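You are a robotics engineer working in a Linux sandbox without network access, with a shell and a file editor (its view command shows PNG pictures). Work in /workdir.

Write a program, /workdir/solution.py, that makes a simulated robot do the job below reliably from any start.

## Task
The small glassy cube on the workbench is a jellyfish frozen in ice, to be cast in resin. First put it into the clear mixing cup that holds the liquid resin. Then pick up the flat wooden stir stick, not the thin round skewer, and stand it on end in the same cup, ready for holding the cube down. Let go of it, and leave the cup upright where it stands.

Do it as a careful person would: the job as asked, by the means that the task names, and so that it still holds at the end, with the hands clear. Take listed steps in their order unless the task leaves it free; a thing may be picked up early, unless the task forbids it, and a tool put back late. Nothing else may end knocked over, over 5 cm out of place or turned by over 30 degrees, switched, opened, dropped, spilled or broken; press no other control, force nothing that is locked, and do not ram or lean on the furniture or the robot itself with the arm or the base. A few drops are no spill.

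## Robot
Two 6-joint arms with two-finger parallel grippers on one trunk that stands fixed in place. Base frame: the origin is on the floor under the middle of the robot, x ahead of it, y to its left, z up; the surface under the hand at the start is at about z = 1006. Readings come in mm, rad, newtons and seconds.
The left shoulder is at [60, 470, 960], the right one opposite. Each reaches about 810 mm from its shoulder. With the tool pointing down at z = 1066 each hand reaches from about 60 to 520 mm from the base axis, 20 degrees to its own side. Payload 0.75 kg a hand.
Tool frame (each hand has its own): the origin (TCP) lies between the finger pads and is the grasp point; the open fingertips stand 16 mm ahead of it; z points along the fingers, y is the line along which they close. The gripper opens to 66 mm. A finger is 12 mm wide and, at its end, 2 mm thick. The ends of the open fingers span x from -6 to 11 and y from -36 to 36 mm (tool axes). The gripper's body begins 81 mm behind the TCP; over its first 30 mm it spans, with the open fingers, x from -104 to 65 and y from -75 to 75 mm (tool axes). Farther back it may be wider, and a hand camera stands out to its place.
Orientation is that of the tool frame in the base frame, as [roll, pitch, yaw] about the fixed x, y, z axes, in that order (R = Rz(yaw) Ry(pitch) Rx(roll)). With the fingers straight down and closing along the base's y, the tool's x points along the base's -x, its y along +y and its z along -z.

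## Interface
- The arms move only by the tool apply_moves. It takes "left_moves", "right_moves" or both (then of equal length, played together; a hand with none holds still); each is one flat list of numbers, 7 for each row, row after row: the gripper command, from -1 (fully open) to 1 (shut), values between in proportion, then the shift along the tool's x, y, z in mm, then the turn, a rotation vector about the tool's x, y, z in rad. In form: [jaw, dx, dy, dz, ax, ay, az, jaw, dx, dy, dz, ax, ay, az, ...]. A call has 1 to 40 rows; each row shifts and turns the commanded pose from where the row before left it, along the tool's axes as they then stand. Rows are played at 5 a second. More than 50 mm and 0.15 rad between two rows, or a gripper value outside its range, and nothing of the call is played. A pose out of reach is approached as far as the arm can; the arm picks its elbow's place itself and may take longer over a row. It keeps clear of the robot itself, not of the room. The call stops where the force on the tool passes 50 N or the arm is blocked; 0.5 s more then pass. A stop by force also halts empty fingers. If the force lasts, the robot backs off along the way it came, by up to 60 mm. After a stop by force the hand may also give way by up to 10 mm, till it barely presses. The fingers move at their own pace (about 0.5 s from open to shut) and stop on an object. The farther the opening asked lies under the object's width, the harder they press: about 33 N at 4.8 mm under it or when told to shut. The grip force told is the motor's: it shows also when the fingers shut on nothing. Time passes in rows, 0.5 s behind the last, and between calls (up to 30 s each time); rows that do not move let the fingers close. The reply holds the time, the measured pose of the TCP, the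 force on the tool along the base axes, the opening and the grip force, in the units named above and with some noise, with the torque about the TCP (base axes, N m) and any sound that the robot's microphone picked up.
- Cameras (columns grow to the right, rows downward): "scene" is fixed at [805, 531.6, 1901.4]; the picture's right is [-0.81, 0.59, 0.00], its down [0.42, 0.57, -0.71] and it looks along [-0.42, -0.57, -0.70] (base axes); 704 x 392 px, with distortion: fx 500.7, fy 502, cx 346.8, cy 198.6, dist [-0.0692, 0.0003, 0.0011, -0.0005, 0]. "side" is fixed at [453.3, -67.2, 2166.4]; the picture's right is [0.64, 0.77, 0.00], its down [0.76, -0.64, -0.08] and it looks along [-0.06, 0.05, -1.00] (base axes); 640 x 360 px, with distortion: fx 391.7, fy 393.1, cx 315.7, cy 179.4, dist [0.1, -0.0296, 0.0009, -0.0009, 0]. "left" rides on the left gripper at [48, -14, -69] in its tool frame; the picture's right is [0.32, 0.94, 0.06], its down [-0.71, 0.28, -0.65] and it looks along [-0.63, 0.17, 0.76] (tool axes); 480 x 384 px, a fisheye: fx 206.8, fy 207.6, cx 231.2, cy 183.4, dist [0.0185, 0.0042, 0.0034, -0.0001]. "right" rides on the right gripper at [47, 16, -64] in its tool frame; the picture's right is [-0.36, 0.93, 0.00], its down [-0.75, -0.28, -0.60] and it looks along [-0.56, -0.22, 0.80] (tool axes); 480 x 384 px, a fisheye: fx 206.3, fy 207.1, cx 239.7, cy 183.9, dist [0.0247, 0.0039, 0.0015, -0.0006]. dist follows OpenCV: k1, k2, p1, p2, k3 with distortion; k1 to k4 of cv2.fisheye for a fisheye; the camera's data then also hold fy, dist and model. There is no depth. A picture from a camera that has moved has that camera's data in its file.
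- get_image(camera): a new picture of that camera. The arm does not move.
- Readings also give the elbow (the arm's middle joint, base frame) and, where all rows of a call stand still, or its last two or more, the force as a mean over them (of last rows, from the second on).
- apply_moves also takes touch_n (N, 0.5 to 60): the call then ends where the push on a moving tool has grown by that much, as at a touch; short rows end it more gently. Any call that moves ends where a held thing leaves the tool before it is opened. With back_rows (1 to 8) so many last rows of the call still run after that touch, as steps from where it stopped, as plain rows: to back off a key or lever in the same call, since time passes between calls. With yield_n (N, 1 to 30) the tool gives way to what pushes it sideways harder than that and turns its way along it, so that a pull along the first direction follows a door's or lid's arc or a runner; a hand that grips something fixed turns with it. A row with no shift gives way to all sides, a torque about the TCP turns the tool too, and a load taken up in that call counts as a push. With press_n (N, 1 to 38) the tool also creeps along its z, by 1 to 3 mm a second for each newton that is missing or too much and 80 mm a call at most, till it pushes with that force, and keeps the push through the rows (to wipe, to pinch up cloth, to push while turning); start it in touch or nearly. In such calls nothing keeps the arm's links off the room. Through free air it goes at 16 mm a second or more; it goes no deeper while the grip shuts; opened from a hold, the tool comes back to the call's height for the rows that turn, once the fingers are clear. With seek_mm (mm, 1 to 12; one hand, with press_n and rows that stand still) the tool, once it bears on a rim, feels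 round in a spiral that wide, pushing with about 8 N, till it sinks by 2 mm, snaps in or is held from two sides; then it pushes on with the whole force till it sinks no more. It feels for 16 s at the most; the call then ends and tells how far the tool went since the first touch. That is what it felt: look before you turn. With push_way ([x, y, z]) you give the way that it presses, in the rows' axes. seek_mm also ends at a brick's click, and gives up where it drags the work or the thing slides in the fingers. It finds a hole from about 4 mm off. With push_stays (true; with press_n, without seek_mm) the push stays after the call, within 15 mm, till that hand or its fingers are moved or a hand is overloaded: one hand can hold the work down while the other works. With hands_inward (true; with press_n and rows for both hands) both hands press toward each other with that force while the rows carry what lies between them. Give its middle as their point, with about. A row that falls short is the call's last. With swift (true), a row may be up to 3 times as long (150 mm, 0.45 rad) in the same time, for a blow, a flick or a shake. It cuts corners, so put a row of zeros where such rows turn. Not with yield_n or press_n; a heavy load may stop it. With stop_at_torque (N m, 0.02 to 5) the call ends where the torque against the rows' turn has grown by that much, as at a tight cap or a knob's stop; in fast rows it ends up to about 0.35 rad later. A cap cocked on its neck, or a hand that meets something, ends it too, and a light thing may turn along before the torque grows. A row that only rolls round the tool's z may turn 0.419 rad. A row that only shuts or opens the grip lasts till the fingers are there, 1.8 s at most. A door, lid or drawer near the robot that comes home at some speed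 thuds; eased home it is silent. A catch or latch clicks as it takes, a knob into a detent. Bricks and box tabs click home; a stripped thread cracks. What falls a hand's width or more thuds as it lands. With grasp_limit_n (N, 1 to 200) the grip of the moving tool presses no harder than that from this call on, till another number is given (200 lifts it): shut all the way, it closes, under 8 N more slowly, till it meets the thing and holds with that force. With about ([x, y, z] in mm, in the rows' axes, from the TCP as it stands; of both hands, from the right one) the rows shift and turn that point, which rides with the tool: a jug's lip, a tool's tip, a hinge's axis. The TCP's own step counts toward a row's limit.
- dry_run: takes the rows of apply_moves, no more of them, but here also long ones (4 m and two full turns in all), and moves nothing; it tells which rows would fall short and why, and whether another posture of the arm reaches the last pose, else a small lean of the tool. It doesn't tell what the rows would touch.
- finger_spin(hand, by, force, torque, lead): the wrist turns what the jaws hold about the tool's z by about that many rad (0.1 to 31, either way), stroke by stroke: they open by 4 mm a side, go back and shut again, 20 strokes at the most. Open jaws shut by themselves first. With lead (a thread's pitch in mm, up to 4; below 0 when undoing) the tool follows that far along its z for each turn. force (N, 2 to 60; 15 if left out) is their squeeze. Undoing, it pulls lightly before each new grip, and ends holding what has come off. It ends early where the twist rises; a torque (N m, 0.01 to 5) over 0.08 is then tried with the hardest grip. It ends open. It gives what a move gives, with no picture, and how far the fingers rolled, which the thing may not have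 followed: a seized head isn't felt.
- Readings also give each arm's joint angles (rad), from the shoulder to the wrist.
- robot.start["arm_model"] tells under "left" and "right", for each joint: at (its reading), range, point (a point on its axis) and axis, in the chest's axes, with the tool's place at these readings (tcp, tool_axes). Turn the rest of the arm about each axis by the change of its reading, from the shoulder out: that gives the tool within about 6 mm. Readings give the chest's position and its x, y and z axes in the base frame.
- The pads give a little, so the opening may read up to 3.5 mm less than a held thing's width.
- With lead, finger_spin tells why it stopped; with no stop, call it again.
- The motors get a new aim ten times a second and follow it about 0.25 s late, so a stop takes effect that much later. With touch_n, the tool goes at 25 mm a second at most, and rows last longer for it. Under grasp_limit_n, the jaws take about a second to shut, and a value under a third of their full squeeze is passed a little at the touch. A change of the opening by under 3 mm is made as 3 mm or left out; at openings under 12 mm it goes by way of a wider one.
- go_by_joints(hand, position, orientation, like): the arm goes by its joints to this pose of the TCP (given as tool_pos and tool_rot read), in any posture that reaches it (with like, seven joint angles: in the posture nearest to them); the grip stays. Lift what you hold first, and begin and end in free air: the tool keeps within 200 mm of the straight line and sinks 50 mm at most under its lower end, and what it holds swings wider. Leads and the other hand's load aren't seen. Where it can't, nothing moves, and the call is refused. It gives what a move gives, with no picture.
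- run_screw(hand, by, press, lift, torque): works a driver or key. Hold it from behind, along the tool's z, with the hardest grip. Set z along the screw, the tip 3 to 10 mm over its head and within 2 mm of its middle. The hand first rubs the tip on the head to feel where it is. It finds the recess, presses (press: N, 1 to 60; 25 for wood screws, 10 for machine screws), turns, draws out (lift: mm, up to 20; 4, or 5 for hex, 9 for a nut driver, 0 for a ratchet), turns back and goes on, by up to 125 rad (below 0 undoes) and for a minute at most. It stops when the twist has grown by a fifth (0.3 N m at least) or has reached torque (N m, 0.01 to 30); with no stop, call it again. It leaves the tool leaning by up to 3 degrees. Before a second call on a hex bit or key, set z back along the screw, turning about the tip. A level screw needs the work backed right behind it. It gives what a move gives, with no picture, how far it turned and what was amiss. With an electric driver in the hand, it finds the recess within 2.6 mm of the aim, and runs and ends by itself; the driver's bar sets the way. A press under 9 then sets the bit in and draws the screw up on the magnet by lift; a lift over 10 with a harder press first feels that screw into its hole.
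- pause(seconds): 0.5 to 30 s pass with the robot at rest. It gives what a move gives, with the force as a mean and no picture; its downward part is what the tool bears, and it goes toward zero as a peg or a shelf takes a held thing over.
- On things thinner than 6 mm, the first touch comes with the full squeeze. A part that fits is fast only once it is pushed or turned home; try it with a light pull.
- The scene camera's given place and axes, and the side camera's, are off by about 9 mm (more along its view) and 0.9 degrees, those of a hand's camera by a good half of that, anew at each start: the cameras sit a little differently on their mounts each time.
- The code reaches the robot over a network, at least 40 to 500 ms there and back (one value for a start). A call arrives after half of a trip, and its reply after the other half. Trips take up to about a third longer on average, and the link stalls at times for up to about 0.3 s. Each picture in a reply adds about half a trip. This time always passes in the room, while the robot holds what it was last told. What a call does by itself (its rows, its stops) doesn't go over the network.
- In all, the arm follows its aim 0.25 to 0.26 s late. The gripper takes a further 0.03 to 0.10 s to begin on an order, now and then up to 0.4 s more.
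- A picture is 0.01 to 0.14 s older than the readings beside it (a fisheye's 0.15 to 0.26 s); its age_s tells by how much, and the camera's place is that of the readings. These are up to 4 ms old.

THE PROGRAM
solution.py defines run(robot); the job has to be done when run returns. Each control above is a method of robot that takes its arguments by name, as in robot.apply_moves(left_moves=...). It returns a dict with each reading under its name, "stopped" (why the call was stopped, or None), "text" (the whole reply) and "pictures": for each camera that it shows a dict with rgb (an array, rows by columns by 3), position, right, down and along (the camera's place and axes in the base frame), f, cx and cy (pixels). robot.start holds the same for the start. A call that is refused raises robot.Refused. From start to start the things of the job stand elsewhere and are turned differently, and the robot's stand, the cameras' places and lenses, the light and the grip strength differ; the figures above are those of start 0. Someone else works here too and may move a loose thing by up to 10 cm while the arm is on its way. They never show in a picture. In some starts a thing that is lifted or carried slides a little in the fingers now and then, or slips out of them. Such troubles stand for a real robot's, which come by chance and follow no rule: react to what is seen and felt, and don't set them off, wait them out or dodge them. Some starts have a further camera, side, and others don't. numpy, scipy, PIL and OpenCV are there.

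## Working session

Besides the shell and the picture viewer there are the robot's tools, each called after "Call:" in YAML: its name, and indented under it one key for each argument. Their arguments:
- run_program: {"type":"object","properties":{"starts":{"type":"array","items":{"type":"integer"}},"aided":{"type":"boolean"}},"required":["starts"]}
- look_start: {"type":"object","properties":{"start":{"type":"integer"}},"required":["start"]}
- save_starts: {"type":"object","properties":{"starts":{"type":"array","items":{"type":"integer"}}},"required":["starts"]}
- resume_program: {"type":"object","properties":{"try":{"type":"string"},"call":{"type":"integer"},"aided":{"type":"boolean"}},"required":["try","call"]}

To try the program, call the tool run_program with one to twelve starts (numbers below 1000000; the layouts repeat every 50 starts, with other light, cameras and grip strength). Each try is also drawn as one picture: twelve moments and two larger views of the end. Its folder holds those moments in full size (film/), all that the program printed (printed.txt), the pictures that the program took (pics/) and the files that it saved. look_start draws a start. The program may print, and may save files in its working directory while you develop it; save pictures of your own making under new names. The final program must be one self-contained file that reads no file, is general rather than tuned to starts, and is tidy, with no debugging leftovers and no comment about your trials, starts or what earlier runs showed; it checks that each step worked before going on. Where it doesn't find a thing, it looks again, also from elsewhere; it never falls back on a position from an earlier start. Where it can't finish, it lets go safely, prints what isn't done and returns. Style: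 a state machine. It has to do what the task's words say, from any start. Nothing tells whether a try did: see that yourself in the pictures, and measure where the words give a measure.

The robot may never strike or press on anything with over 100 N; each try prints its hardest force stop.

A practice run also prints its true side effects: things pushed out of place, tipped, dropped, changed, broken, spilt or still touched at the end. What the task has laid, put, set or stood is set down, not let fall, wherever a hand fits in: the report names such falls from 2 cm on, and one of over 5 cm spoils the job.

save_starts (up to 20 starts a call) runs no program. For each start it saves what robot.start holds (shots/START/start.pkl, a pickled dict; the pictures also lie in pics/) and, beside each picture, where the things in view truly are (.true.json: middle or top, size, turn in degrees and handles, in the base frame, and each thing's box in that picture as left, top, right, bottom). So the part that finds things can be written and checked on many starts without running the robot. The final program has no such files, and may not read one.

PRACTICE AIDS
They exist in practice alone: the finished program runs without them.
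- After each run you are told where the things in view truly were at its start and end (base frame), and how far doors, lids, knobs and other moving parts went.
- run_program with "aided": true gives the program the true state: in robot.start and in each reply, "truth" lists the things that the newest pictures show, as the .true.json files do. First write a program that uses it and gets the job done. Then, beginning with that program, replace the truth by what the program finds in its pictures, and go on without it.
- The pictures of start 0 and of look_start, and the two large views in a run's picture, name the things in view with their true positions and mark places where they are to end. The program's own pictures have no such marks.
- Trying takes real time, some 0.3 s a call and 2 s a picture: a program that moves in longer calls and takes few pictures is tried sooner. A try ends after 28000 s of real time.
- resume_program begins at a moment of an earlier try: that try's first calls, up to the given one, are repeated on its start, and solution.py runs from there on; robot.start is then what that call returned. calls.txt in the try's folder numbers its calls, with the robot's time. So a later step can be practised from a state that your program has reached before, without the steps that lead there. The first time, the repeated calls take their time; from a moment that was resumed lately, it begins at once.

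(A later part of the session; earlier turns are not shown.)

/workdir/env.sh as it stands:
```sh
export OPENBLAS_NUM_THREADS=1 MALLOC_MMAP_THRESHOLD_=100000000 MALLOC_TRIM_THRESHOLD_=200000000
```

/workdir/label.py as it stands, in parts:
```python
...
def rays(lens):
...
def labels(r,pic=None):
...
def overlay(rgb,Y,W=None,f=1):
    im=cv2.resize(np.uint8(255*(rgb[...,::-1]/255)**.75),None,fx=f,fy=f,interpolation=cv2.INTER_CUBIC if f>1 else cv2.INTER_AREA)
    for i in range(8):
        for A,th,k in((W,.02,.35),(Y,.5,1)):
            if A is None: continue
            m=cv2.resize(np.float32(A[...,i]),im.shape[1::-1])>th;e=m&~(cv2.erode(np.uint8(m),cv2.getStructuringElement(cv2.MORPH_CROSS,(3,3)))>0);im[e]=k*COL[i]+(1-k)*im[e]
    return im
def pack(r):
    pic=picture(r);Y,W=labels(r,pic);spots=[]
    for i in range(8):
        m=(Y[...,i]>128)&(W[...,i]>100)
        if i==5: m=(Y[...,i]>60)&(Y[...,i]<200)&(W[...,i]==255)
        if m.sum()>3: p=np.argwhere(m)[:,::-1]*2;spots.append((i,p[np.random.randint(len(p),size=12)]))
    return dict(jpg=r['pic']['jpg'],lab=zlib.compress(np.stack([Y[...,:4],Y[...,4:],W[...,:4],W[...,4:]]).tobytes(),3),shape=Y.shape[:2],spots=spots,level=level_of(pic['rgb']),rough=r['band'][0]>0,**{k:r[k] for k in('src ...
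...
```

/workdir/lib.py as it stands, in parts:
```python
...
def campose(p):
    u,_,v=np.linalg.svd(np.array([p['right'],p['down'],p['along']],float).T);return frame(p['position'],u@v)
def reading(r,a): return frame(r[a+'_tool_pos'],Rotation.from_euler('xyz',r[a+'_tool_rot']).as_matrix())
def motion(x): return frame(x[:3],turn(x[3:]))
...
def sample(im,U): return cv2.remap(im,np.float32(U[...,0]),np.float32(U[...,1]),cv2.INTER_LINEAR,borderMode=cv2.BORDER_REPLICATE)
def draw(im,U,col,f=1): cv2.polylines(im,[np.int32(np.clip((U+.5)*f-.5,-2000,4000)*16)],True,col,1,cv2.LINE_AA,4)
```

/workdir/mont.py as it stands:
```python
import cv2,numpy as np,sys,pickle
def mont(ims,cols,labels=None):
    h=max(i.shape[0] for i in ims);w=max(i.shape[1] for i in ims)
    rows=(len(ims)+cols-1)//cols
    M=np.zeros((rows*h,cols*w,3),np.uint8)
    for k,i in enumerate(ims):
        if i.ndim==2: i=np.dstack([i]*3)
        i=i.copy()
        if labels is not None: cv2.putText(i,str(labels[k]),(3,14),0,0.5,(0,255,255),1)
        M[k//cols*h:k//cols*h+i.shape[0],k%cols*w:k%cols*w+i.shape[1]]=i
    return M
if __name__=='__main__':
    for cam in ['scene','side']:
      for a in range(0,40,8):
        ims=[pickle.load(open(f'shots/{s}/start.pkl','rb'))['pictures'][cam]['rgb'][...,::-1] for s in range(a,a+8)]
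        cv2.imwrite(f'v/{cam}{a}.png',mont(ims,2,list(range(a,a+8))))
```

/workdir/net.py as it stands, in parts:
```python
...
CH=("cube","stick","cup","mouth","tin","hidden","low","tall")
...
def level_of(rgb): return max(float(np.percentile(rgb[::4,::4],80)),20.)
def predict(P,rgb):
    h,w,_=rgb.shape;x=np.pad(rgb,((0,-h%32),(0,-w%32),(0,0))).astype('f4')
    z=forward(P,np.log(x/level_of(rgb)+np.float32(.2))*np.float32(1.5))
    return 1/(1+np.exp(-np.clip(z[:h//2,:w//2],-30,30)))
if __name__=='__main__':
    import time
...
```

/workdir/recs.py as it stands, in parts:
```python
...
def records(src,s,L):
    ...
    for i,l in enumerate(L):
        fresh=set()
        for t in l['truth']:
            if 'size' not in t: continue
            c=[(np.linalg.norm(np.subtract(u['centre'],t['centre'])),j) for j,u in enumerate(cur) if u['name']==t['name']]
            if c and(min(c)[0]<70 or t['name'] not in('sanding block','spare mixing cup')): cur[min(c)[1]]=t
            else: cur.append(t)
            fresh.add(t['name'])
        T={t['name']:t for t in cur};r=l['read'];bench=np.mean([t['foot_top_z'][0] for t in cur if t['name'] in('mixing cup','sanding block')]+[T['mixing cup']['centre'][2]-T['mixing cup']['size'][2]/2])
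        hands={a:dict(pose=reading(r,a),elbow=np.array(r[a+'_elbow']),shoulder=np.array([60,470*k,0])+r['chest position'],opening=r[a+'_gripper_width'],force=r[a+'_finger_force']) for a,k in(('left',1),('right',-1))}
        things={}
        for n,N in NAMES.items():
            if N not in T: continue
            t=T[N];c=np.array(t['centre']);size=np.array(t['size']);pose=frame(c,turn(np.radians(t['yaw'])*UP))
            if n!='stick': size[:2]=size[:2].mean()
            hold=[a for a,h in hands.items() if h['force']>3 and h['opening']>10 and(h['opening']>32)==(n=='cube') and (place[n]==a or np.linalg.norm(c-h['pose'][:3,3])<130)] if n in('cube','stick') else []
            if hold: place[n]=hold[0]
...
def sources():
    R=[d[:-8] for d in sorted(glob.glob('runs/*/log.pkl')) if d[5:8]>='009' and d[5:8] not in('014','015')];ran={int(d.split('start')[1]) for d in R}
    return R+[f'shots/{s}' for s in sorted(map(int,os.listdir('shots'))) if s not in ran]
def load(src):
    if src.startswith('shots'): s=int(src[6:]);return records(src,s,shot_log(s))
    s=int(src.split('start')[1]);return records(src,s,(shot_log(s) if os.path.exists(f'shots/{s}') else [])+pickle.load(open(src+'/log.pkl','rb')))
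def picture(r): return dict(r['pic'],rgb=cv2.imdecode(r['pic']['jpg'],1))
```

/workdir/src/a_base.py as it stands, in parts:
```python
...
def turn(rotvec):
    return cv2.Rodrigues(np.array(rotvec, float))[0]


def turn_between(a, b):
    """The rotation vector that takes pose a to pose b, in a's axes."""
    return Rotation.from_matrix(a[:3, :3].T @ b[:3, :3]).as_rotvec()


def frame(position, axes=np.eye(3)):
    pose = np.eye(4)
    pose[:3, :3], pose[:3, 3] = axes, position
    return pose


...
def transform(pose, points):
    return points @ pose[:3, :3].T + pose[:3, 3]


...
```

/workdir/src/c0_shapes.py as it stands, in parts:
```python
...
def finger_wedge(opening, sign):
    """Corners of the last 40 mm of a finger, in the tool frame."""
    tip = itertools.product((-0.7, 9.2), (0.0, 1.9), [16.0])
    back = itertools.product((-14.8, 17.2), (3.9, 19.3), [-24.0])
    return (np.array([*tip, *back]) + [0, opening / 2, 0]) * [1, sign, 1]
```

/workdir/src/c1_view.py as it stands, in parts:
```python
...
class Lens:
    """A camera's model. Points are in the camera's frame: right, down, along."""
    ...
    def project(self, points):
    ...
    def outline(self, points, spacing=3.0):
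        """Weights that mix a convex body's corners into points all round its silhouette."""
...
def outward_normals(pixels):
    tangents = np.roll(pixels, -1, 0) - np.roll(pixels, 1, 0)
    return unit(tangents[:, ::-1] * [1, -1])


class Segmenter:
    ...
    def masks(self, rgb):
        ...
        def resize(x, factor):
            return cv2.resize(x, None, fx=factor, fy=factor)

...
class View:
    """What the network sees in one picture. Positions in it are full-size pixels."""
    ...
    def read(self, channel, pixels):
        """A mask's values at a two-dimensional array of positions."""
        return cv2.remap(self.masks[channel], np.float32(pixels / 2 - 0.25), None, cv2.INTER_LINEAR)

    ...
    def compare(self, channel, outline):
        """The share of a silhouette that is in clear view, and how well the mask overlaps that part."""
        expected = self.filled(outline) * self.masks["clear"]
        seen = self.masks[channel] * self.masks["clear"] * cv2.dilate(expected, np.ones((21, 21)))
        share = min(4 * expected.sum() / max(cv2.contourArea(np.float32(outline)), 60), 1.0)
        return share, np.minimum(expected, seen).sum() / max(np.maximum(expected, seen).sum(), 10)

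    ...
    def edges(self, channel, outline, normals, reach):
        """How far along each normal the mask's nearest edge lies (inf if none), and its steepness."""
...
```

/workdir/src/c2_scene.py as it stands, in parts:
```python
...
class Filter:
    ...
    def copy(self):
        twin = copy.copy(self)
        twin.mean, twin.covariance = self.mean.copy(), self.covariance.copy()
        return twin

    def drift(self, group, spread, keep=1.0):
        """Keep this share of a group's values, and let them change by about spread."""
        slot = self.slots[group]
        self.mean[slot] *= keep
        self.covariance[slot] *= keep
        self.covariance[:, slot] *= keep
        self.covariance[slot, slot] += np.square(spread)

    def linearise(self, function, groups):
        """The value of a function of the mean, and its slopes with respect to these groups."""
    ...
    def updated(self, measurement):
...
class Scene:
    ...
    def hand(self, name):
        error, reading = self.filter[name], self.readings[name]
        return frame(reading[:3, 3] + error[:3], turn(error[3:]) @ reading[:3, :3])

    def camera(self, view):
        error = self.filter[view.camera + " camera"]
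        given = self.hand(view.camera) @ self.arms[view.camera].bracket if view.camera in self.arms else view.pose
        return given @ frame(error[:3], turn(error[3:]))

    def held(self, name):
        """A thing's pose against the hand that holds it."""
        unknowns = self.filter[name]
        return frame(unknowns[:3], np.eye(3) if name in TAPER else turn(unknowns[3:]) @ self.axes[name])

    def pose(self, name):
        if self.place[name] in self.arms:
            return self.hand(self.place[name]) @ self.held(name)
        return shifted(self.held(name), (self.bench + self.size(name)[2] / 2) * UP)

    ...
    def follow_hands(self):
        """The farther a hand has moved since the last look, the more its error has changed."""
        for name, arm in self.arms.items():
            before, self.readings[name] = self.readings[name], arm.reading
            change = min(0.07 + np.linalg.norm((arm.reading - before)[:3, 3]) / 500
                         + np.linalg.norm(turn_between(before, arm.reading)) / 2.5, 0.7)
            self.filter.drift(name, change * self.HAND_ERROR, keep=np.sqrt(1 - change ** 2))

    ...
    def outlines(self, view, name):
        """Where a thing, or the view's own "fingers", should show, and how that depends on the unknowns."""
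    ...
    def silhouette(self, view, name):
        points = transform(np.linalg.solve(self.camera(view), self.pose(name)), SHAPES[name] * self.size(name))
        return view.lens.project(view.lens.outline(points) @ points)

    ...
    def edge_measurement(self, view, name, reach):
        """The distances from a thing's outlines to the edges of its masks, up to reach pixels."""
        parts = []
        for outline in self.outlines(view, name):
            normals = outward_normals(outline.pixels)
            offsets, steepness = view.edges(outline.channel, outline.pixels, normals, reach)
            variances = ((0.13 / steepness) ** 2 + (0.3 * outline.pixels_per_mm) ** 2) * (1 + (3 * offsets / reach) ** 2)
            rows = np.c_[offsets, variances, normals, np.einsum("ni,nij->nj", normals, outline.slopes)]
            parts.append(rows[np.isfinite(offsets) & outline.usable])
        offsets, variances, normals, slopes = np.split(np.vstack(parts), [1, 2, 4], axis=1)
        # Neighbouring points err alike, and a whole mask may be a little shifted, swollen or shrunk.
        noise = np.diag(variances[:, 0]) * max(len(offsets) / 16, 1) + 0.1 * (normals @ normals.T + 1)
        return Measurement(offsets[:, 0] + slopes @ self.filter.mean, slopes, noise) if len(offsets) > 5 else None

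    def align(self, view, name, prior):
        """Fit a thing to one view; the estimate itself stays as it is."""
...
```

```bash
cd /workdir && . ./env.sh && cat > relabel.py <<'E'
"""python relabel.py NET [pack] [src...]: refit cameras/hands to the net's masks, with the truth as prior."""
from label import *
import net
from types import SimpleNamespace as NS
from multiprocessing import Pool
RAW=int(os.environ.get('RAW',1))
class Known(Scene):
    def fix(s,g,v,sd): s.filter.drift(g,sd,0);s.filter[g]=v
    def measure(s,f,groups,target,sd):
        v,J=s.filter.linearise(f,groups);s.filter=s.filter.updated(Measurement(target-v+J@s.filter.mean,J,np.diag(np.ones(len(v))*sd**2)))
    def raw(s,view,name,R=2.5):
        o=next(s.outlines(view,name));N=outward_normals(o.pixels);t=np.arange(-R-1.25,R+1.3,.25);U=o.pixels[:,None]+t[:,None]*N[:,None];pr=sample(view.lab,U)
        d=np.linalg.norm(pr[:,8:]-pr[:,:-8],axis=2);d=(d+np.roll(d,1,0)+np.roll(d,-1,0))/3;k=d.argmax(1);e=t[4:-4][k]
        ok=(k>0)&(k<d.shape[1]-1)&(d.max(1)>.06)&(d.max(1)>1.8*d.min(1))&(view.read('clear',U).min(1)>.9)
        if name!='tin': ok&=view.read('tin',U).max(1)<.4
        if name in('stick','tin'): ok&=view.read('cup',U).max(1)<.4
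        if name!='cube': ok&=view.read('cube',U).max(1)<.4
        return o,N,e,ok
    def raw_update(s,view,names):
        prior=s.filter
        for R in(2.5,2,1.5):
            rows=[]
            for n in names:
                o,N,e,ok=s.raw(view,n,R)
                if ok.sum()<8 or cv2.contourArea(np.float32(o.pixels))/cv2.arcLength(np.float32(o.pixels),True)<2: continue
                J=np.einsum('ni,nij->nj',N,o.slopes)[ok];var=(.4**2+({'cube':.4,'cup':1.}.get(n,.25)*o.pixels_per_mm[ok])**2)*(1+(2.5*e[ok]/R)**2)*max(ok.sum()/30,1)
                rows.append((e[ok]+J@s.filter.mean,J,np.diag(var)+.03))
            if not rows: break
            s.filter=prior.updated(Measurement(np.concatenate([r[0] for r in rows]),np.vstack([r[1] for r in rows]),linalg.block_diag(*[r[2] for r in rows])))
def make_view(r,P):
    p=picture(r);v=View(r['cam'],p,dict(zip(CH,cv2.split(net.predict(P,p['rgb'])))));x=np.log(cv2.GaussianBlur(p['rgb'].astype('f4'),(0,0),.7)/level_of(p['rgb'])+1.)*2
    v.lab=cv2.transform(x,np.float32([[.33,.34,.33],[1.3,0,-1.3],[.6,-1.2,.6]]));return v
def refit(src,P):
    R=load(src);arms={}
    for r in R:
        if r['cam'] in r['hands'] and r['cam'] not in arms: h=r['hands'][r['cam']];arms[r['cam']]=NS(reading=R[0]['hands'][r['cam']]['pose'],opening=h['opening'],bracket=inv(h['pose'])@campose(r['pic']))
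    S=Known(arms,{r['cam'] for r in R});st=R[0]['start'];S.fix('bench',R[-1]['bench'],.25);S.fix('scale',0,0);last={}
    for n,t in R[-1]['things'].items():
        size=t['size'].copy()
        if n=='stick': size[2]=USUAL_SIZE[n][2]*size[0]/205
        S.fix(n+' size',np.log(size/USUAL_SIZE[n]),np.minimum(.25/size,.02))
    for r in R:
        c=r['cam']
        if(st,c) in MNT: S.fix(c+' camera',MNT[st,c],0)
        if(st,c) in FIX: M=inv(campose(r['pic']))@r['pose'];S.fix(c+' camera',np.r_[M[:3,3],turn_between(np.eye(4),M)],[1,1,2,.001,.001,.001])
    for _,G in itertools.groupby(R,lambda r:r['read']['t']):
        G=list(G);V=[make_view(r,P) for r in G]
        for a,h in G[0]['hands'].items(): arms[a].reading,arms[a].opening=h['pose'],h['opening']
        S.follow_hands();names=[]
        for n in('tin','stick','cube','cup'):
            if n not in G[-1]['things']: continue
            t=G[-1]['things'][n];T=t['truth'];key=(t['place'],*T['centre'],T['yaw']);c=np.array(T['centre']);fresh=any(g['things'][n]['fresh'] for g in G if n in g['things'])
            if t['place']=='bench':
                if last.get(n)!=key: S.put(n,'bench',frame(c*[1,1,0],t['pose'][:3,:3]),[.3,.3,0,0,0,.006])
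            elif t['place'] in arms:
                if last[n][0]!=t['place']: S.put(n,t['place'],inv(arms[t['place']].reading)@t['pose'],[5,1.,5,.04,.1,.04])
                S.filter.drift(n,[.7,.1,.7,.004,.02,.004] if n=='cube' else [4,.3,4,.004,.05,.004])
                if fresh: S.measure(lambda:S.pose(n)[:3,3],[n,t['place']],c,.4)
                if n=='stick':
                    S.measure(lambda:transform(inv(S.held(n)),np.array([7.5,0,15]))[1:],[n],np.zeros(2),1.5)
                    if fresh: S.measure(lambda:np.ptp(transform(S.pose(n),SHAPES[n]*S.size(n))[:,2:],axis=0),[n,t['place']],np.diff(T['foot_top_z']),2.5)
            elif n=='stick' and t['place']=='cup':
                lean=np.arccos(min((np.diff(T['foot_top_z'])[0]-2.5)/t['size'][0],1));best=[];L=t['size'][0]
                if last[n][0]!='cup' or abs(np.subtract(last[n][1:],key[1:])).max()>2:
                    W=V+[make_view(r,P) for r in R[G[-1]['i']+1:] if abs(np.subtract(r['things'][n]['truth']['centre'],c)).max()<3]
                    for q in range(4):
                        A=turn((np.radians(T['yaw'])+q*np.pi/2)*UP)@turn([0,lean-np.pi/2,0]);X=c+np.linspace(.2,.48,8)[:,None]*L*A[:,0]
                        best.append((sum(sample(cv2.dilate(v.masks[n],np.ones((5,5))),v.lens.project(transform(inv(v.pose@motion(S.filter[v.camera+' camera'])),X))[None]).mean() for v in W),q,A))
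                    b=max(best,key=lambda b:b[0]);G[0]['note']=([round(float(b[0]),1) for b in best],np.degrees(lean).round(),T['tilt'])
                    S.put(n,'cup',frame(c-(S.bench+S.size(n)[2]/2)*UP,b[2]),[.5,.5,.5,.05,.05,.05]);sl=S.filter.slots[n][3:];S.filter.covariance[np.ix_(sl,sl)]+=.3**2*np.outer(b[2][:,0],b[2][:,0])
                S.filter.drift(n,[.3,.3,.3,.006,.006,.02])
            else: last[n]=key;continue
            last[n]=key;names.append(n)
        order=sorted(zip(G,V),key=lambda x:x[0]['cam'] in arms)
        for r,v in order:
            r['fit']={}
            if r['cam'] in arms and not r['own'] and r['hands'][r['cam']]['force']<3: S.filter=S.align(v,'fingers',S.filter).filter
            todo=sorted(names,key=lambda n:-v.compare(n,S.silhouette(v,n))[0]*{'tin':1.,'stick':.9,'cube':.95,'cup':.8}[n])
            for n in todo+todo:
                if r['fit'].get(n,(0,0,0,0))[3] or v.compare(n,S.silhouette(v,n))[0]<.08: continue
                f=S.align(v,n,S.filter);ok=f.overlap>(.45 if S.place[n]=='bench' else .3) and f.filter.strain<40;r['fit'][n]=(f.share,f.overlap,f.filter.strain,ok)
                if ok: S.filter=f.filter
            if RAW: S.raw_update(v,[n for n,f in r['fit'].items() if f[3] and n!='cup'])
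        for r,v in order:
            r['pose']=S.camera(v);f=v.lens.focal[0];r['things']={n:dict(t) for n,t in G[-1]['things'].items()};r['resid']={}
            for a in arms: r['hands'][a]=dict(r['hands'][a],pose=S.hand(a),error=S.filter[a],cov=S.filter.covariance[np.ix_(*[S.filter.slots[a]]*2)])
            sd=np.sqrt(np.trace(r['hands'][r['cam']]['cov'][3:,3:])/3) if r['cam'] in arms else 0;r['band']=(0,0) if sd<.011 else(2*sd,3)
            for n in names:
                o=next(S.outlines(v,n));w=v.read('clear',o.pixels[None])[0]+1e-3;J=np.einsum('ni,nij->nj',outward_normals(o.pixels),o.slopes);px=np.sqrt(np.average((J@S.filter.covariance*J).sum(1),weights=w))
                r['things'][n].update(pose=S.pose(n),size=S.size(n),known=True,band=(0,0) if px<1.3 else(2*px/f,0),px=px,match=v.compare(n,o.pixels))
                if px<1.3:
                    o,N,e,ok=S.raw(v,n,3);X=transform(inv(r['pose'])@S.pose(n),SHAPES[n]*S.size(n));loc=v.lens.outline(X)@SHAPES[n]
                    if len(loc)==len(e): r['resid'][n]=np.c_[loc,np.where(ok,e,np.nan),v.edges(n,o.pixels,N,4)[0],o.pixels_per_mm].astype('f4')
    return R
def job(src):
    R=refit(src,P);name=src.replace('/','_')
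    pickle.dump([dict(r,pic={k:v for k,v in r['pic'].items() if k!='jpg'}) for r in R],open(f'fits/{name}.pkl','wb'))
    if 'pack' in sys.argv: pickle.dump([pack(r) for r in R],open(f'data/{name}.pkl','wb'))
def fitted(src):
    R=pickle.load(open(f"fits/{src.replace('/','_')}.pkl",'rb'))
    for r,q in zip(R,load(src)): r['pic']=q['pic']
    return R
if __name__=='__main__':
    P=pickle.load(open(sys.argv[1],'rb'));os.makedirs('fits',exist_ok=True)
    with Pool(2) as p: p.map(job,[a for a in sys.argv[2:] if '/' in a] or sources(),1)
E
cat > vnet.py <<'E'
"""python vnet.py NET|lab SRC i,j,k [scale]"""
from relabel import *
from mont import mont
def show(items,P=None,f=.73,cols=4,out='v/a.png'):
    ims=[]
    for r in items:
        p=picture(r);Y=net.predict(P,p['rgb']) if P else (lambda Y,W:Y/255*(W>0))(*labels(r,p));rgb=p['rgb']
        if r['cam'][0]=='s':
            u=Lens(p).project(transform(inv(r['pose']),np.mean([t['pose'][:3,3] for t in r['things'].values()],0)[None]))[0];x=int(np.clip(u[0]-240,0,rgb.shape[1]-480))//2;rgb=rgb[:384,2*x:2*x+480];Y=Y[:192,x:x+240]
        ims.append(overlay(rgb,Y,None,f))
    cv2.imwrite(out,mont(ims,cols,[f"{r['start']}:{r['i']} {r['tag']}" for r in items]))
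if __name__=='__main__':
    R=(fitted if sys.argv[1]=='lab' else load)(sys.argv[2]);f=float(sys.argv[4]) if len(sys.argv)>4 else 1
    show([R[int(i)] for i in sys.argv[3].split(',')],None if sys.argv[1]=='lab' else pickle.load(open(sys.argv[1],'rb')),f,int(3.01/f))
E
sleep 150; tail -4 train1.log; python vnet.py nets/r1.pkl runs/012_start16 1,4,10,14,20,23,27,39,42
```

```text
6800 816 IoU [69.7 70.5 83.2 80.1 77.3 72.2 68.1 40. ] sq [ 8.   7.7 40.9 29.7 16.5 64.9 22.  29.3]
7200 860 IoU [77.7 69.9 82.6 82.3 80.4 73.4 70.9 44.8] sq [ 5.5  4.7 34.6 16.5  9.3 59.2 16.8 20.1]
7600 907 IoU [77.3 72.4 83.9 82.4 83.  75.9 71.3 50.3] sq [ 3.3  5.  31.8 14.   6.9 44.9 20.4 21.2]
8000 953 IoU [80.5 73.4 87.8 85.2 85.6 77.1 73.5 47.1] sq [ 3.5  9.3 22.  18.4  8.1 50.9 19.7 26.4]
```

View /workdir/v/a.png

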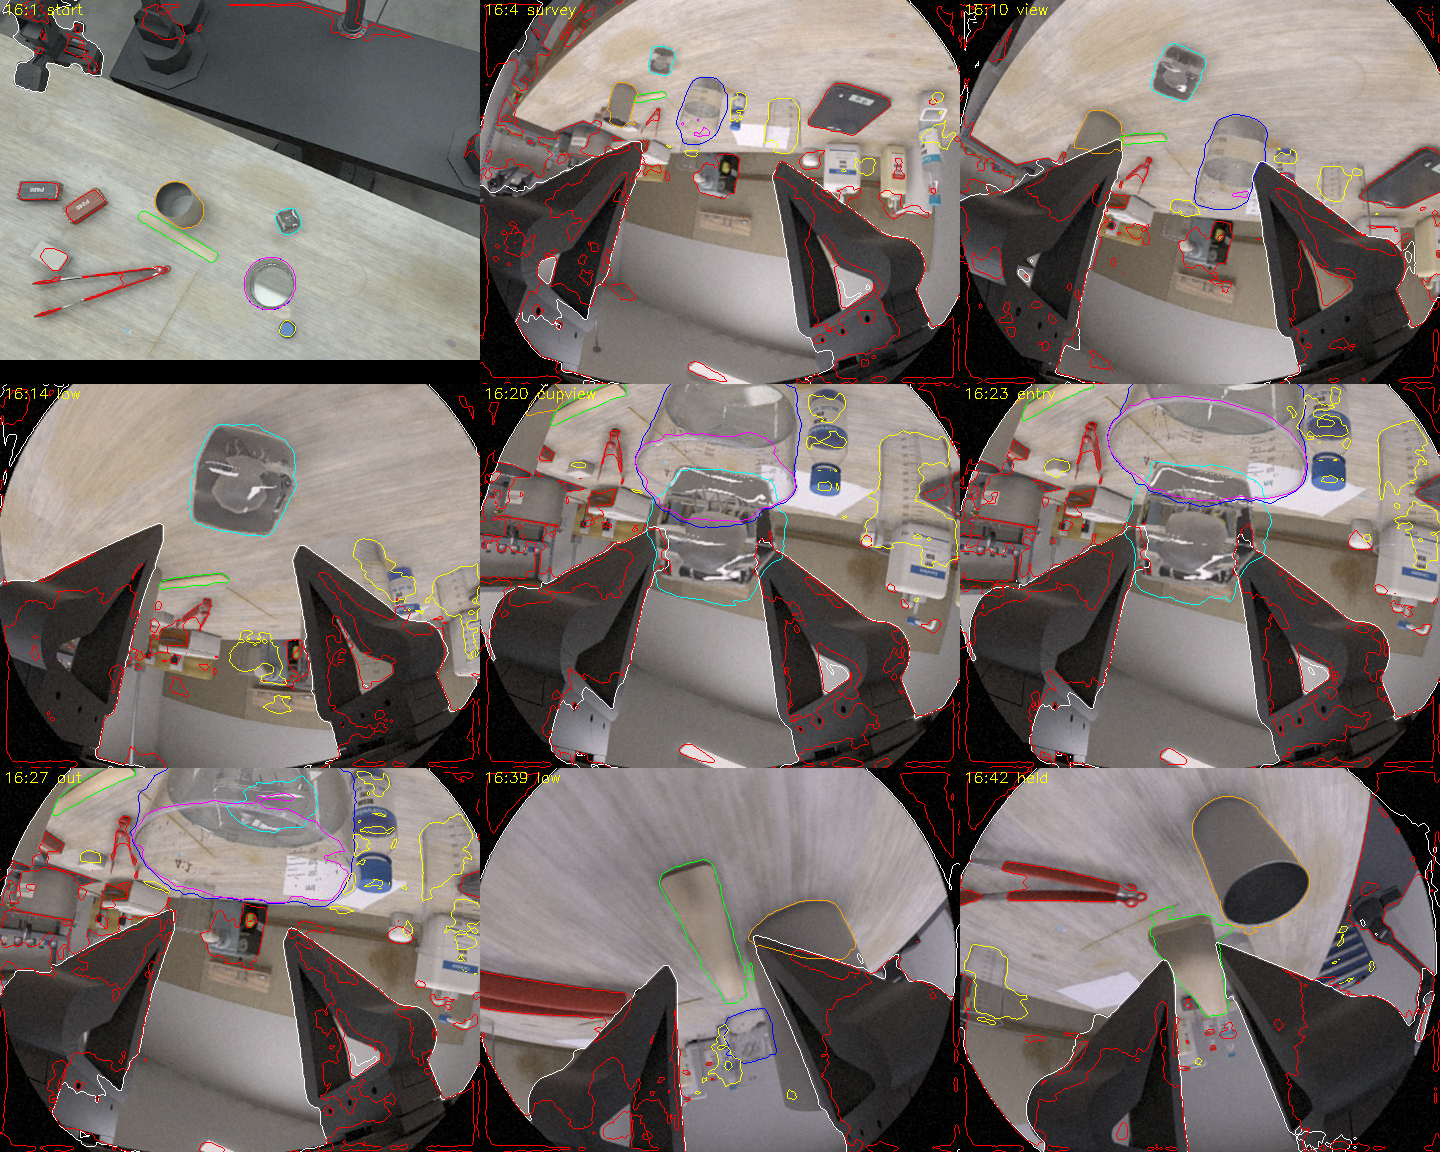

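```bash
cd /workdir && . ./env.sh && time python relabel.py nets/r1.pkl runs/012_start16 runs/011_start3 && python - <<'E'
from relabel import *
for r in pickle.load(open('fits/runs_012_start16.pkl','rb')):
    if r['cam'][0]=='s': continue
    print(r['i'],r['cam'][0],r['tag'],(r['hands'][r['cam']]['error']*[1,1,1,57,57,57]).round(1),' '.join(f"{n}:{f[1]:.2f}/{f[2]:.0f}/{r['things'][n]['px']:.1f}" for n,f in r['fit'].items()),r.get('note',''))
E
python vnet.py lab runs/012_start16 4,10,14,20,23,27,39,42,59
```

```text
2 l start [0. 0. 0. 0. 0. 0.] cube:0.25/0/6.5 
3 r start [0. 0. 0. 0. 0. 0.] tin:0.25/6/6.2 cup:0.00/13/6.0 cube:0.00/2/6.0 
4 l survey [-1.   0.9 10.1 -2.7  1.4 -0.3] tin:0.72/4/0.1 cube:0.78/1/0.2 stick:0.46/2/0.1 cup:0.75/0/0.3 
5 r survey [ 3.3  4.8  9.3 -1.3 -0.6  0.3] tin:0.90/3/0.2 cube:0.78/0/0.2 stick:0.48/1/0.2 cup:0.74/3/0.3 
8 l view [ 3.9  4.7  6.9 -2.4  2.8  0.7] tin:0.73/1/0.1 stick:0.51/2/0.1 cup:0.86/1/0.4 cube:0.72/1/0.4 
9 l view [-3.   3.6  2.6 -1.8  2.9  1.1] tin:0.79/5/0.1 cube:0.78/4/0.2 stick:0.49/0/0.1 cup:0.81/1/0.3 
10 l view [-1.2  1.6  4.1 -2.   2.4  0.7] cube:0.81/5/0.2 cup:0.80/1/0.4 stick:0.63/0/0.2 tin:0.81/1/0.1 
11 l high [ 0.4  1.3  2.4 -1.7  2.5  0.2] stick:0.69/0/0.1 cube:0.84/1/0.3 cup:0.83/2/0.4 tin:0.82/1/0.1 
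13 l mid [ 0.4  1.4  0.9 -1.8  2.3  0.4] cube:0.83/2/0.3 stick:0.75/3/0.2 cup:0.45/3/0.5 tin:0.00/63/0.5 
14 l low [ 0.6  1.7 -0.1 -2.   2.2  0.9] cube:0.86/2/0.3 stick:0.68/5/0.2 tin:0.00/42/0.5 cup:0.00/391/0.6 
15 l at [ 0.9  2.2 -0.3 -1.9  2.3  0.9] cube:0.85/1/0.5 stick:0.00/117/0.6 tin:0.00/63/0.8 cup:0.00/788/0.8 
16 l held [ 0.7  1.8  0.5 -1.9  2.2  0.9] cube:0.89/1/0.6 stick:0.00/272/0.9 cup:0.00/567/1.0 
17 l held [-0.4  1.7  1.1 -2.   1.6 -0.2] stick:0.00/240/0.2 cube:0.86/2/0.5 tin:0.86/1/0.1 cup:0.83/1/0.4 
19 l way [ 0.3  1.6  1.6 -2.   2.   0.2] tin:0.89/1/0.1 stick:0.46/1/0.1 cube:0.84/0/0.4 cup:0.82/0/0.4 
20 l cupview [ 2.1  4.7  2.  -2.2  2.   0.6] stick:0.73/2/0.2 cube:0.81/0/0.4 cup:0.84/1/0.5 tin:0.21/0/0.5 
22 r cupview [ 4.1  4.1  8.8 -1.2 -0.6  0.4] tin:0.90/0/0.2 cube:0.00/42/0.4 stick:0.48/0/0.2 cup:0.75/1/0.3 
23 l entry [ 1.4  4.4  2.1 -2.   2.1  0.5] cube:0.79/1/0.4 stick:0.72/0/0.3 cup:0.90/1/0.5 tin:0.00/60/0.5 
24 r entry [ 4.3  4.2  8.6 -1.3 -0.6  0.4] tin:0.91/1/0.1 stick:0.48/0/0.2 cup:0.74/0/0.3 cube:0.00/13/0.3 
26 l in [ 1.2  4.   1.1 -2.2  1.9  0.5] stick:0.76/1/0.2 cube:0.82/2/0.4 cup:0.90/1/0.6 tin:0.21/0/0.4 
27 l out [ 1.3  4.1  1.8 -2.3  1.9  0.2] stick:0.75/1/0.2 cup:0.91/0/0.8 tin:0.00/46/0.4 
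28 l view [-1.1  3.  -5.7 -0.5  2.2 -0.1] tin:0.86/5/0.2 stick:0.44/8/0.3 cup:0.81/6/0.5 
29 l view [-2.2  1.7 -6.6 -0.5  2.1  0.2] tin:0.80/0/0.2 stick:0.43/3/0.3 cup:0.82/1/0.4 
30 l survey [-0.9  2.9  6.6 -3.   1.1 -0.4] tin:0.76/11/0.1 stick:0.47/2/0.2 cup:0.82/0/0.4 
31 r survey [ 4.2  4.5  9.  -1.4 -0.7  0.4] tin:0.91/0/0.1 stick:0.47/0/0.2 cup:0.73/0/0.3 
34 r view [ 0.1 -0.9  0.6  0.1 -1.4  1.5] tin:0.91/4/0.2 stick:0.55/1/0.2 cup:0.80/6/0.4 
35 r view [-0.7  2.8  1.6 -1.4 -1.7  1.5] tin:0.94/4/0.3 stick:0.36/1/0.4 cup:0.66/0/0.6 
36 r high [-0.6  3.4  0.1 -0.4 -1.5  1.6] tin:0.91/2/0.2 stick:0.83/2/0.2 cup:0.82/2/0.4 
38 r mid [-0.7  1.7 -1.4  0.2 -1.6  1.7] stick:0.79/2/0.2 cup:0.37/2/0.4 tin:0.74/1/0.2 
39 r low [-0.8  1.9 -1.4 -0.1 -1.5  1.9] stick:0.75/1/0.2 cup:0.48/5/0.3 tin:0.48/3/0.2 
40 r at [-1.   2.2 -1.6 -0.  -1.5  1.9] stick:0.70/0/0.3 cup:0.31/0/0.4 tin:0.00/785/0.5 
41 r held [-0.1  2.  -0.8 -0.1 -1.6  1.9] stick:0.76/3/0.3 tin:0.89/1/0.2 cup:0.00/42/0.7 
42 r held [ 0.2  2.3  0.1 -0.1 -1.6  1.5] tin:0.92/1/0.2 stick:0.72/3/0.3 cup:0.00/156/0.4 
44 r way [-1.4  2.7  1.1 -1.1 -1.1  2.1] tin:0.90/1/0.2 stick:0.79/1/0.5 cup:0.68/4/0.5 
45 l way [-2.1  1.7  7.4 -2.8  0.8 -0.3] tin:0.77/0/0.1 cup:0.82/0/0.3 stick:0.00/34/0.6 
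47 r cupview [-3.9  2.5 -0.2 -1.7 -1.9  0.9] stick:0.83/1/0.3 cup:0.88/2/0.3 tin:0.90/1/0.1 
49 l cupview [-2.3  1.4  7.7 -2.8  0.8 -0.3] tin:0.76/0/0.1 stick:0.00/46/0.4 cup:0.82/0/0.3 
50 r entry [-3.6  2.9  1.4 -1.8 -1.6  0.2] stick:0.73/1/0.4 cup:0.91/1/0.5 tin:0.00/110/2.3 
51 l entry [-2.9  1.3  8.  -2.7  0.7 -0.3] tin:0.77/0/0.1 stick:0.00/0/0.5 cup:0.84/0/0.3 
53 r in [-4.8  2.7  2.4 -1.8 -1.8 -0.2] stick:0.77/1/0.6 cup:0.90/1/0.5 
55 l in [-4.2  1.1  8.3 -2.7  0.6 -0.2] tin:0.78/0/0.1 stick:0.00/0/0.6 cup:0.81/0/0.3 
56 r in [-4.   2.4  1.1 -1.8 -1.9  0.5] stick:0.00/806/2.8 cup:0.93/2/0.6 
58 r open [-3.8  2.8  0.7 -1.7 -1.9  0.6] cup:0.93/1/0.5 stick:0.00/128/9.9 ([0.0, 0.0, 0.0, 0.0], np.float64(18.0), 108)
59 r out [-4.1  3.   0.6 -1.7 -1.9  0.8] stick:0.13/301/3.7 cup:0.92/0/0.5 tin:0.00/248/2.5 ([0.0, 0.0, 0.0, 0.0], np.float64(24.0), 112)
60 r out [-4.1  3.1  1.  -1.7 -1.8  1. ] stick:0.00/0/2.9 cup:0.90/0/0.5 tin:0.00/107/1.9 
61 r view [-1.   4.7  3.3 -1.2 -1.8  1.2] stick:0.00/0/2.2 cup:0.78/1/0.5 tin:0.91/1/0.2 
62 r view [-2.8  4.   1.  -1.  -2.8  1.4] tin:0.91/2/0.2 stick:0.00/549/2.2 cup:0.78/2/0.5 
63 l survey [-5.3  0.1  8.2 -2.7  0.6 -0.2] tin:0.77/0/0.1 stick:0.00/0/1.5 cup:0.83/1/0.3 
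64 r survey [ 2.   3.5  3.6 -1.4 -1.7  0.8] tin:0.90/0/0.2 stick:0.00/0/1.4 cup:0.54/1/0.5 
real	0m6.323s
user	0m11.547s
sys	0m0.195s
```

View /workdir/v/a.png

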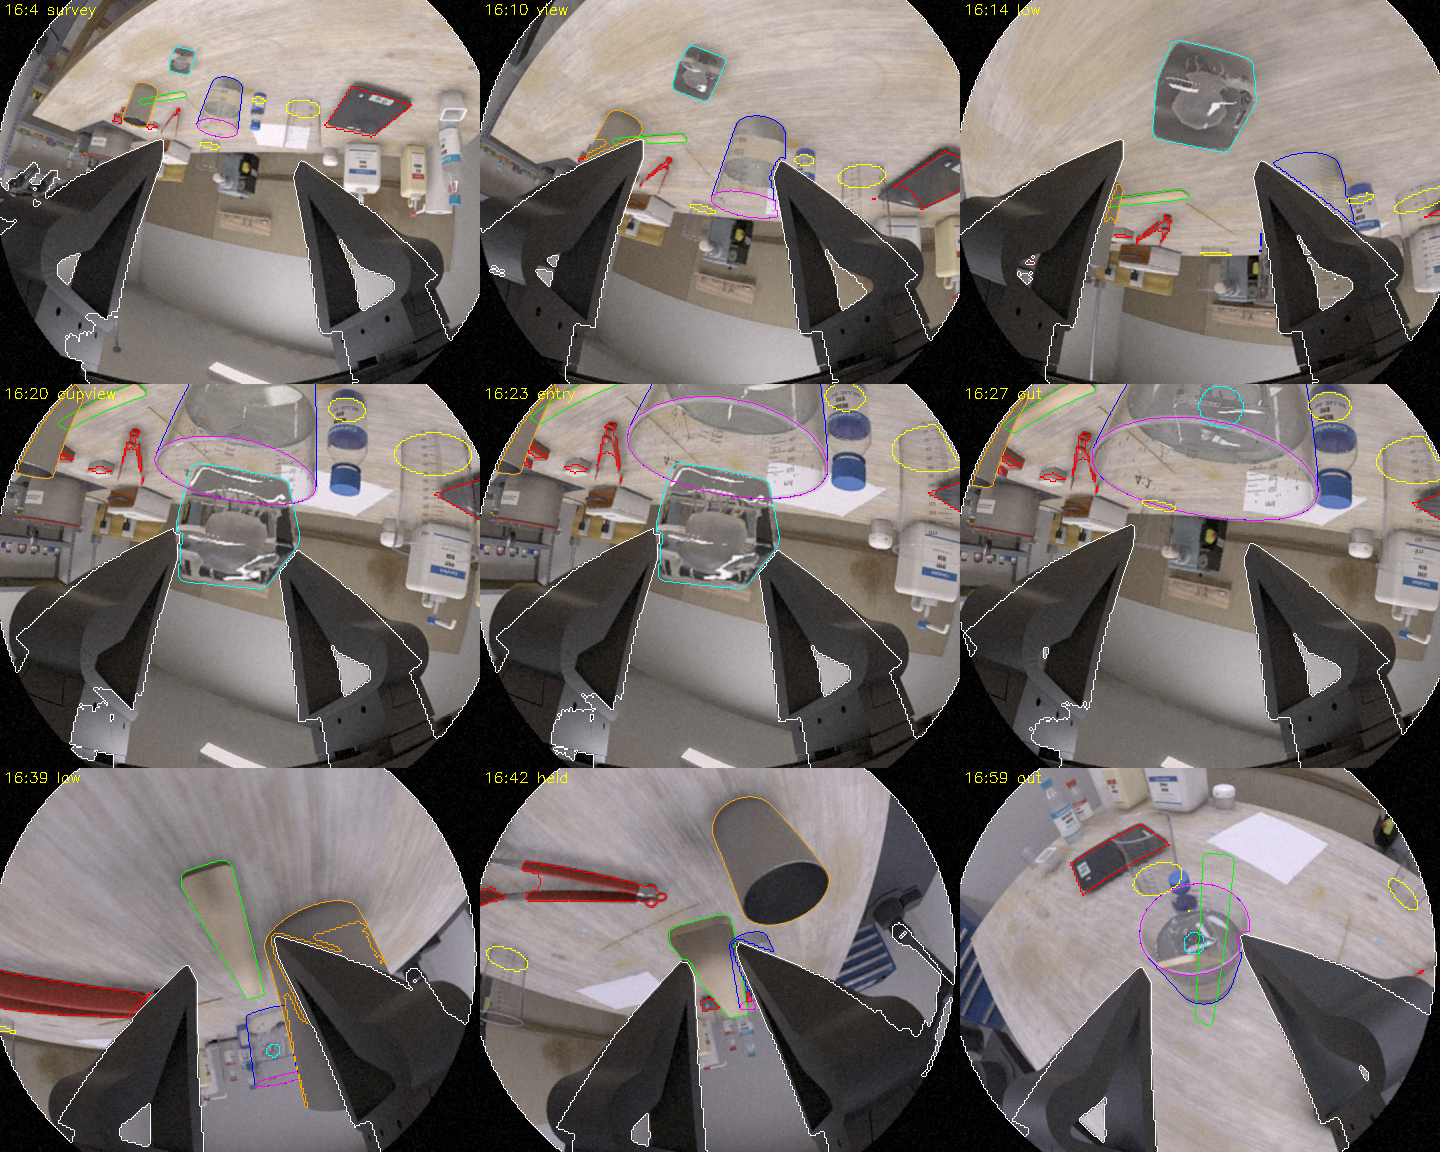

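```bash
cd /workdir && . ./env.sh && cat > fing3.py <<'E'
from label import *
from mont import mont
F=[o for o in pickle.load(open('fing.pkl','rb')) if o['n']>=6][::3]
def parts(g,w,s):
    P=finger_wedge(0,1);E=P[:4]+(P[4:]-P[:4])*np.array([g[0],g[1],g[0],g[1]])[:,None]
    a=np.arange(12)*np.pi/6;K=np.array([[x+g[11]*np.sign(x)*g[4]*np.sin(t),g[2]+g[4]*np.cos(t),g[3]+g[4]*np.sin(t)] for x in g[5:7] for t in a])
    B=np.array([[x,y,z] for x in g[7:9] for y in g[9:11] for z in(-55,-85)])
    return [(Q+[0,w/2,0])*[1,s,1] for Q in(np.r_[P,E],K,B)]
for o in F:
    o['lens']=Lens(o['pic']);o['T']=inv(inv(reading(o['read'],o['arm']))@campose(o['pic'])@motion(MNT[int(o['run'].split('start')[1]),o['arm']]))
    m=cv2.resize(o['mean'],(240,192),interpolation=cv2.INTER_AREA);m/=np.median(m[20:50,80:160]);o['g']=np.float32(np.clip((.47-m)/.08,-1,1)*(rays(o['lens'])[...,2]>.42))
def polys(o,g):
    for s in(-1,1):
        for Q in parts(g,o['w'],s): Q=transform(o['T'],Q);yield o['lens'].project(o['lens'].outline(Q,6)@Q)
def score(g):
    t=0
    for o in F:
        m=np.zeros((192,240),'f4')
        for U in polys(o,g): cv2.fillPoly(m,[np.int32(U*8)],1.,shift=4)
        t+=(m*o['g']).sum()
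    return t/len(F)
g=np.array([1.8,1.2,20,-46,10,-22,22,-15,18,9,28,0]);st=np.array([.1,.1]+[2.]*9+[.1]);b=score(g)
for it in range(14):
    for i in range(len(g)):
        for d in(1,-1):
            h=g.copy();h[i]+=d*st[i];c=score(h)
            if c>b: g,b=h,c;break
        else: st[i]*=.7
print(g,b);ims=[]
for o in F[:6]:
    im=np.dstack([np.clip(o['mean']*1.5,0,255).astype('u1')]*3)
    for U in polys(o,g): draw(im,U,(0,0,255))
    ims.append(im[100:])
cv2.imwrite('v/a.png',mont(ims,3))
E
python fing3.py
```

```text
[  1.82   1.33  20.25 -48.    10.   -28.11  24.63 -17.11  20.42   7.98  26.38  -0.29] 9488.642
```

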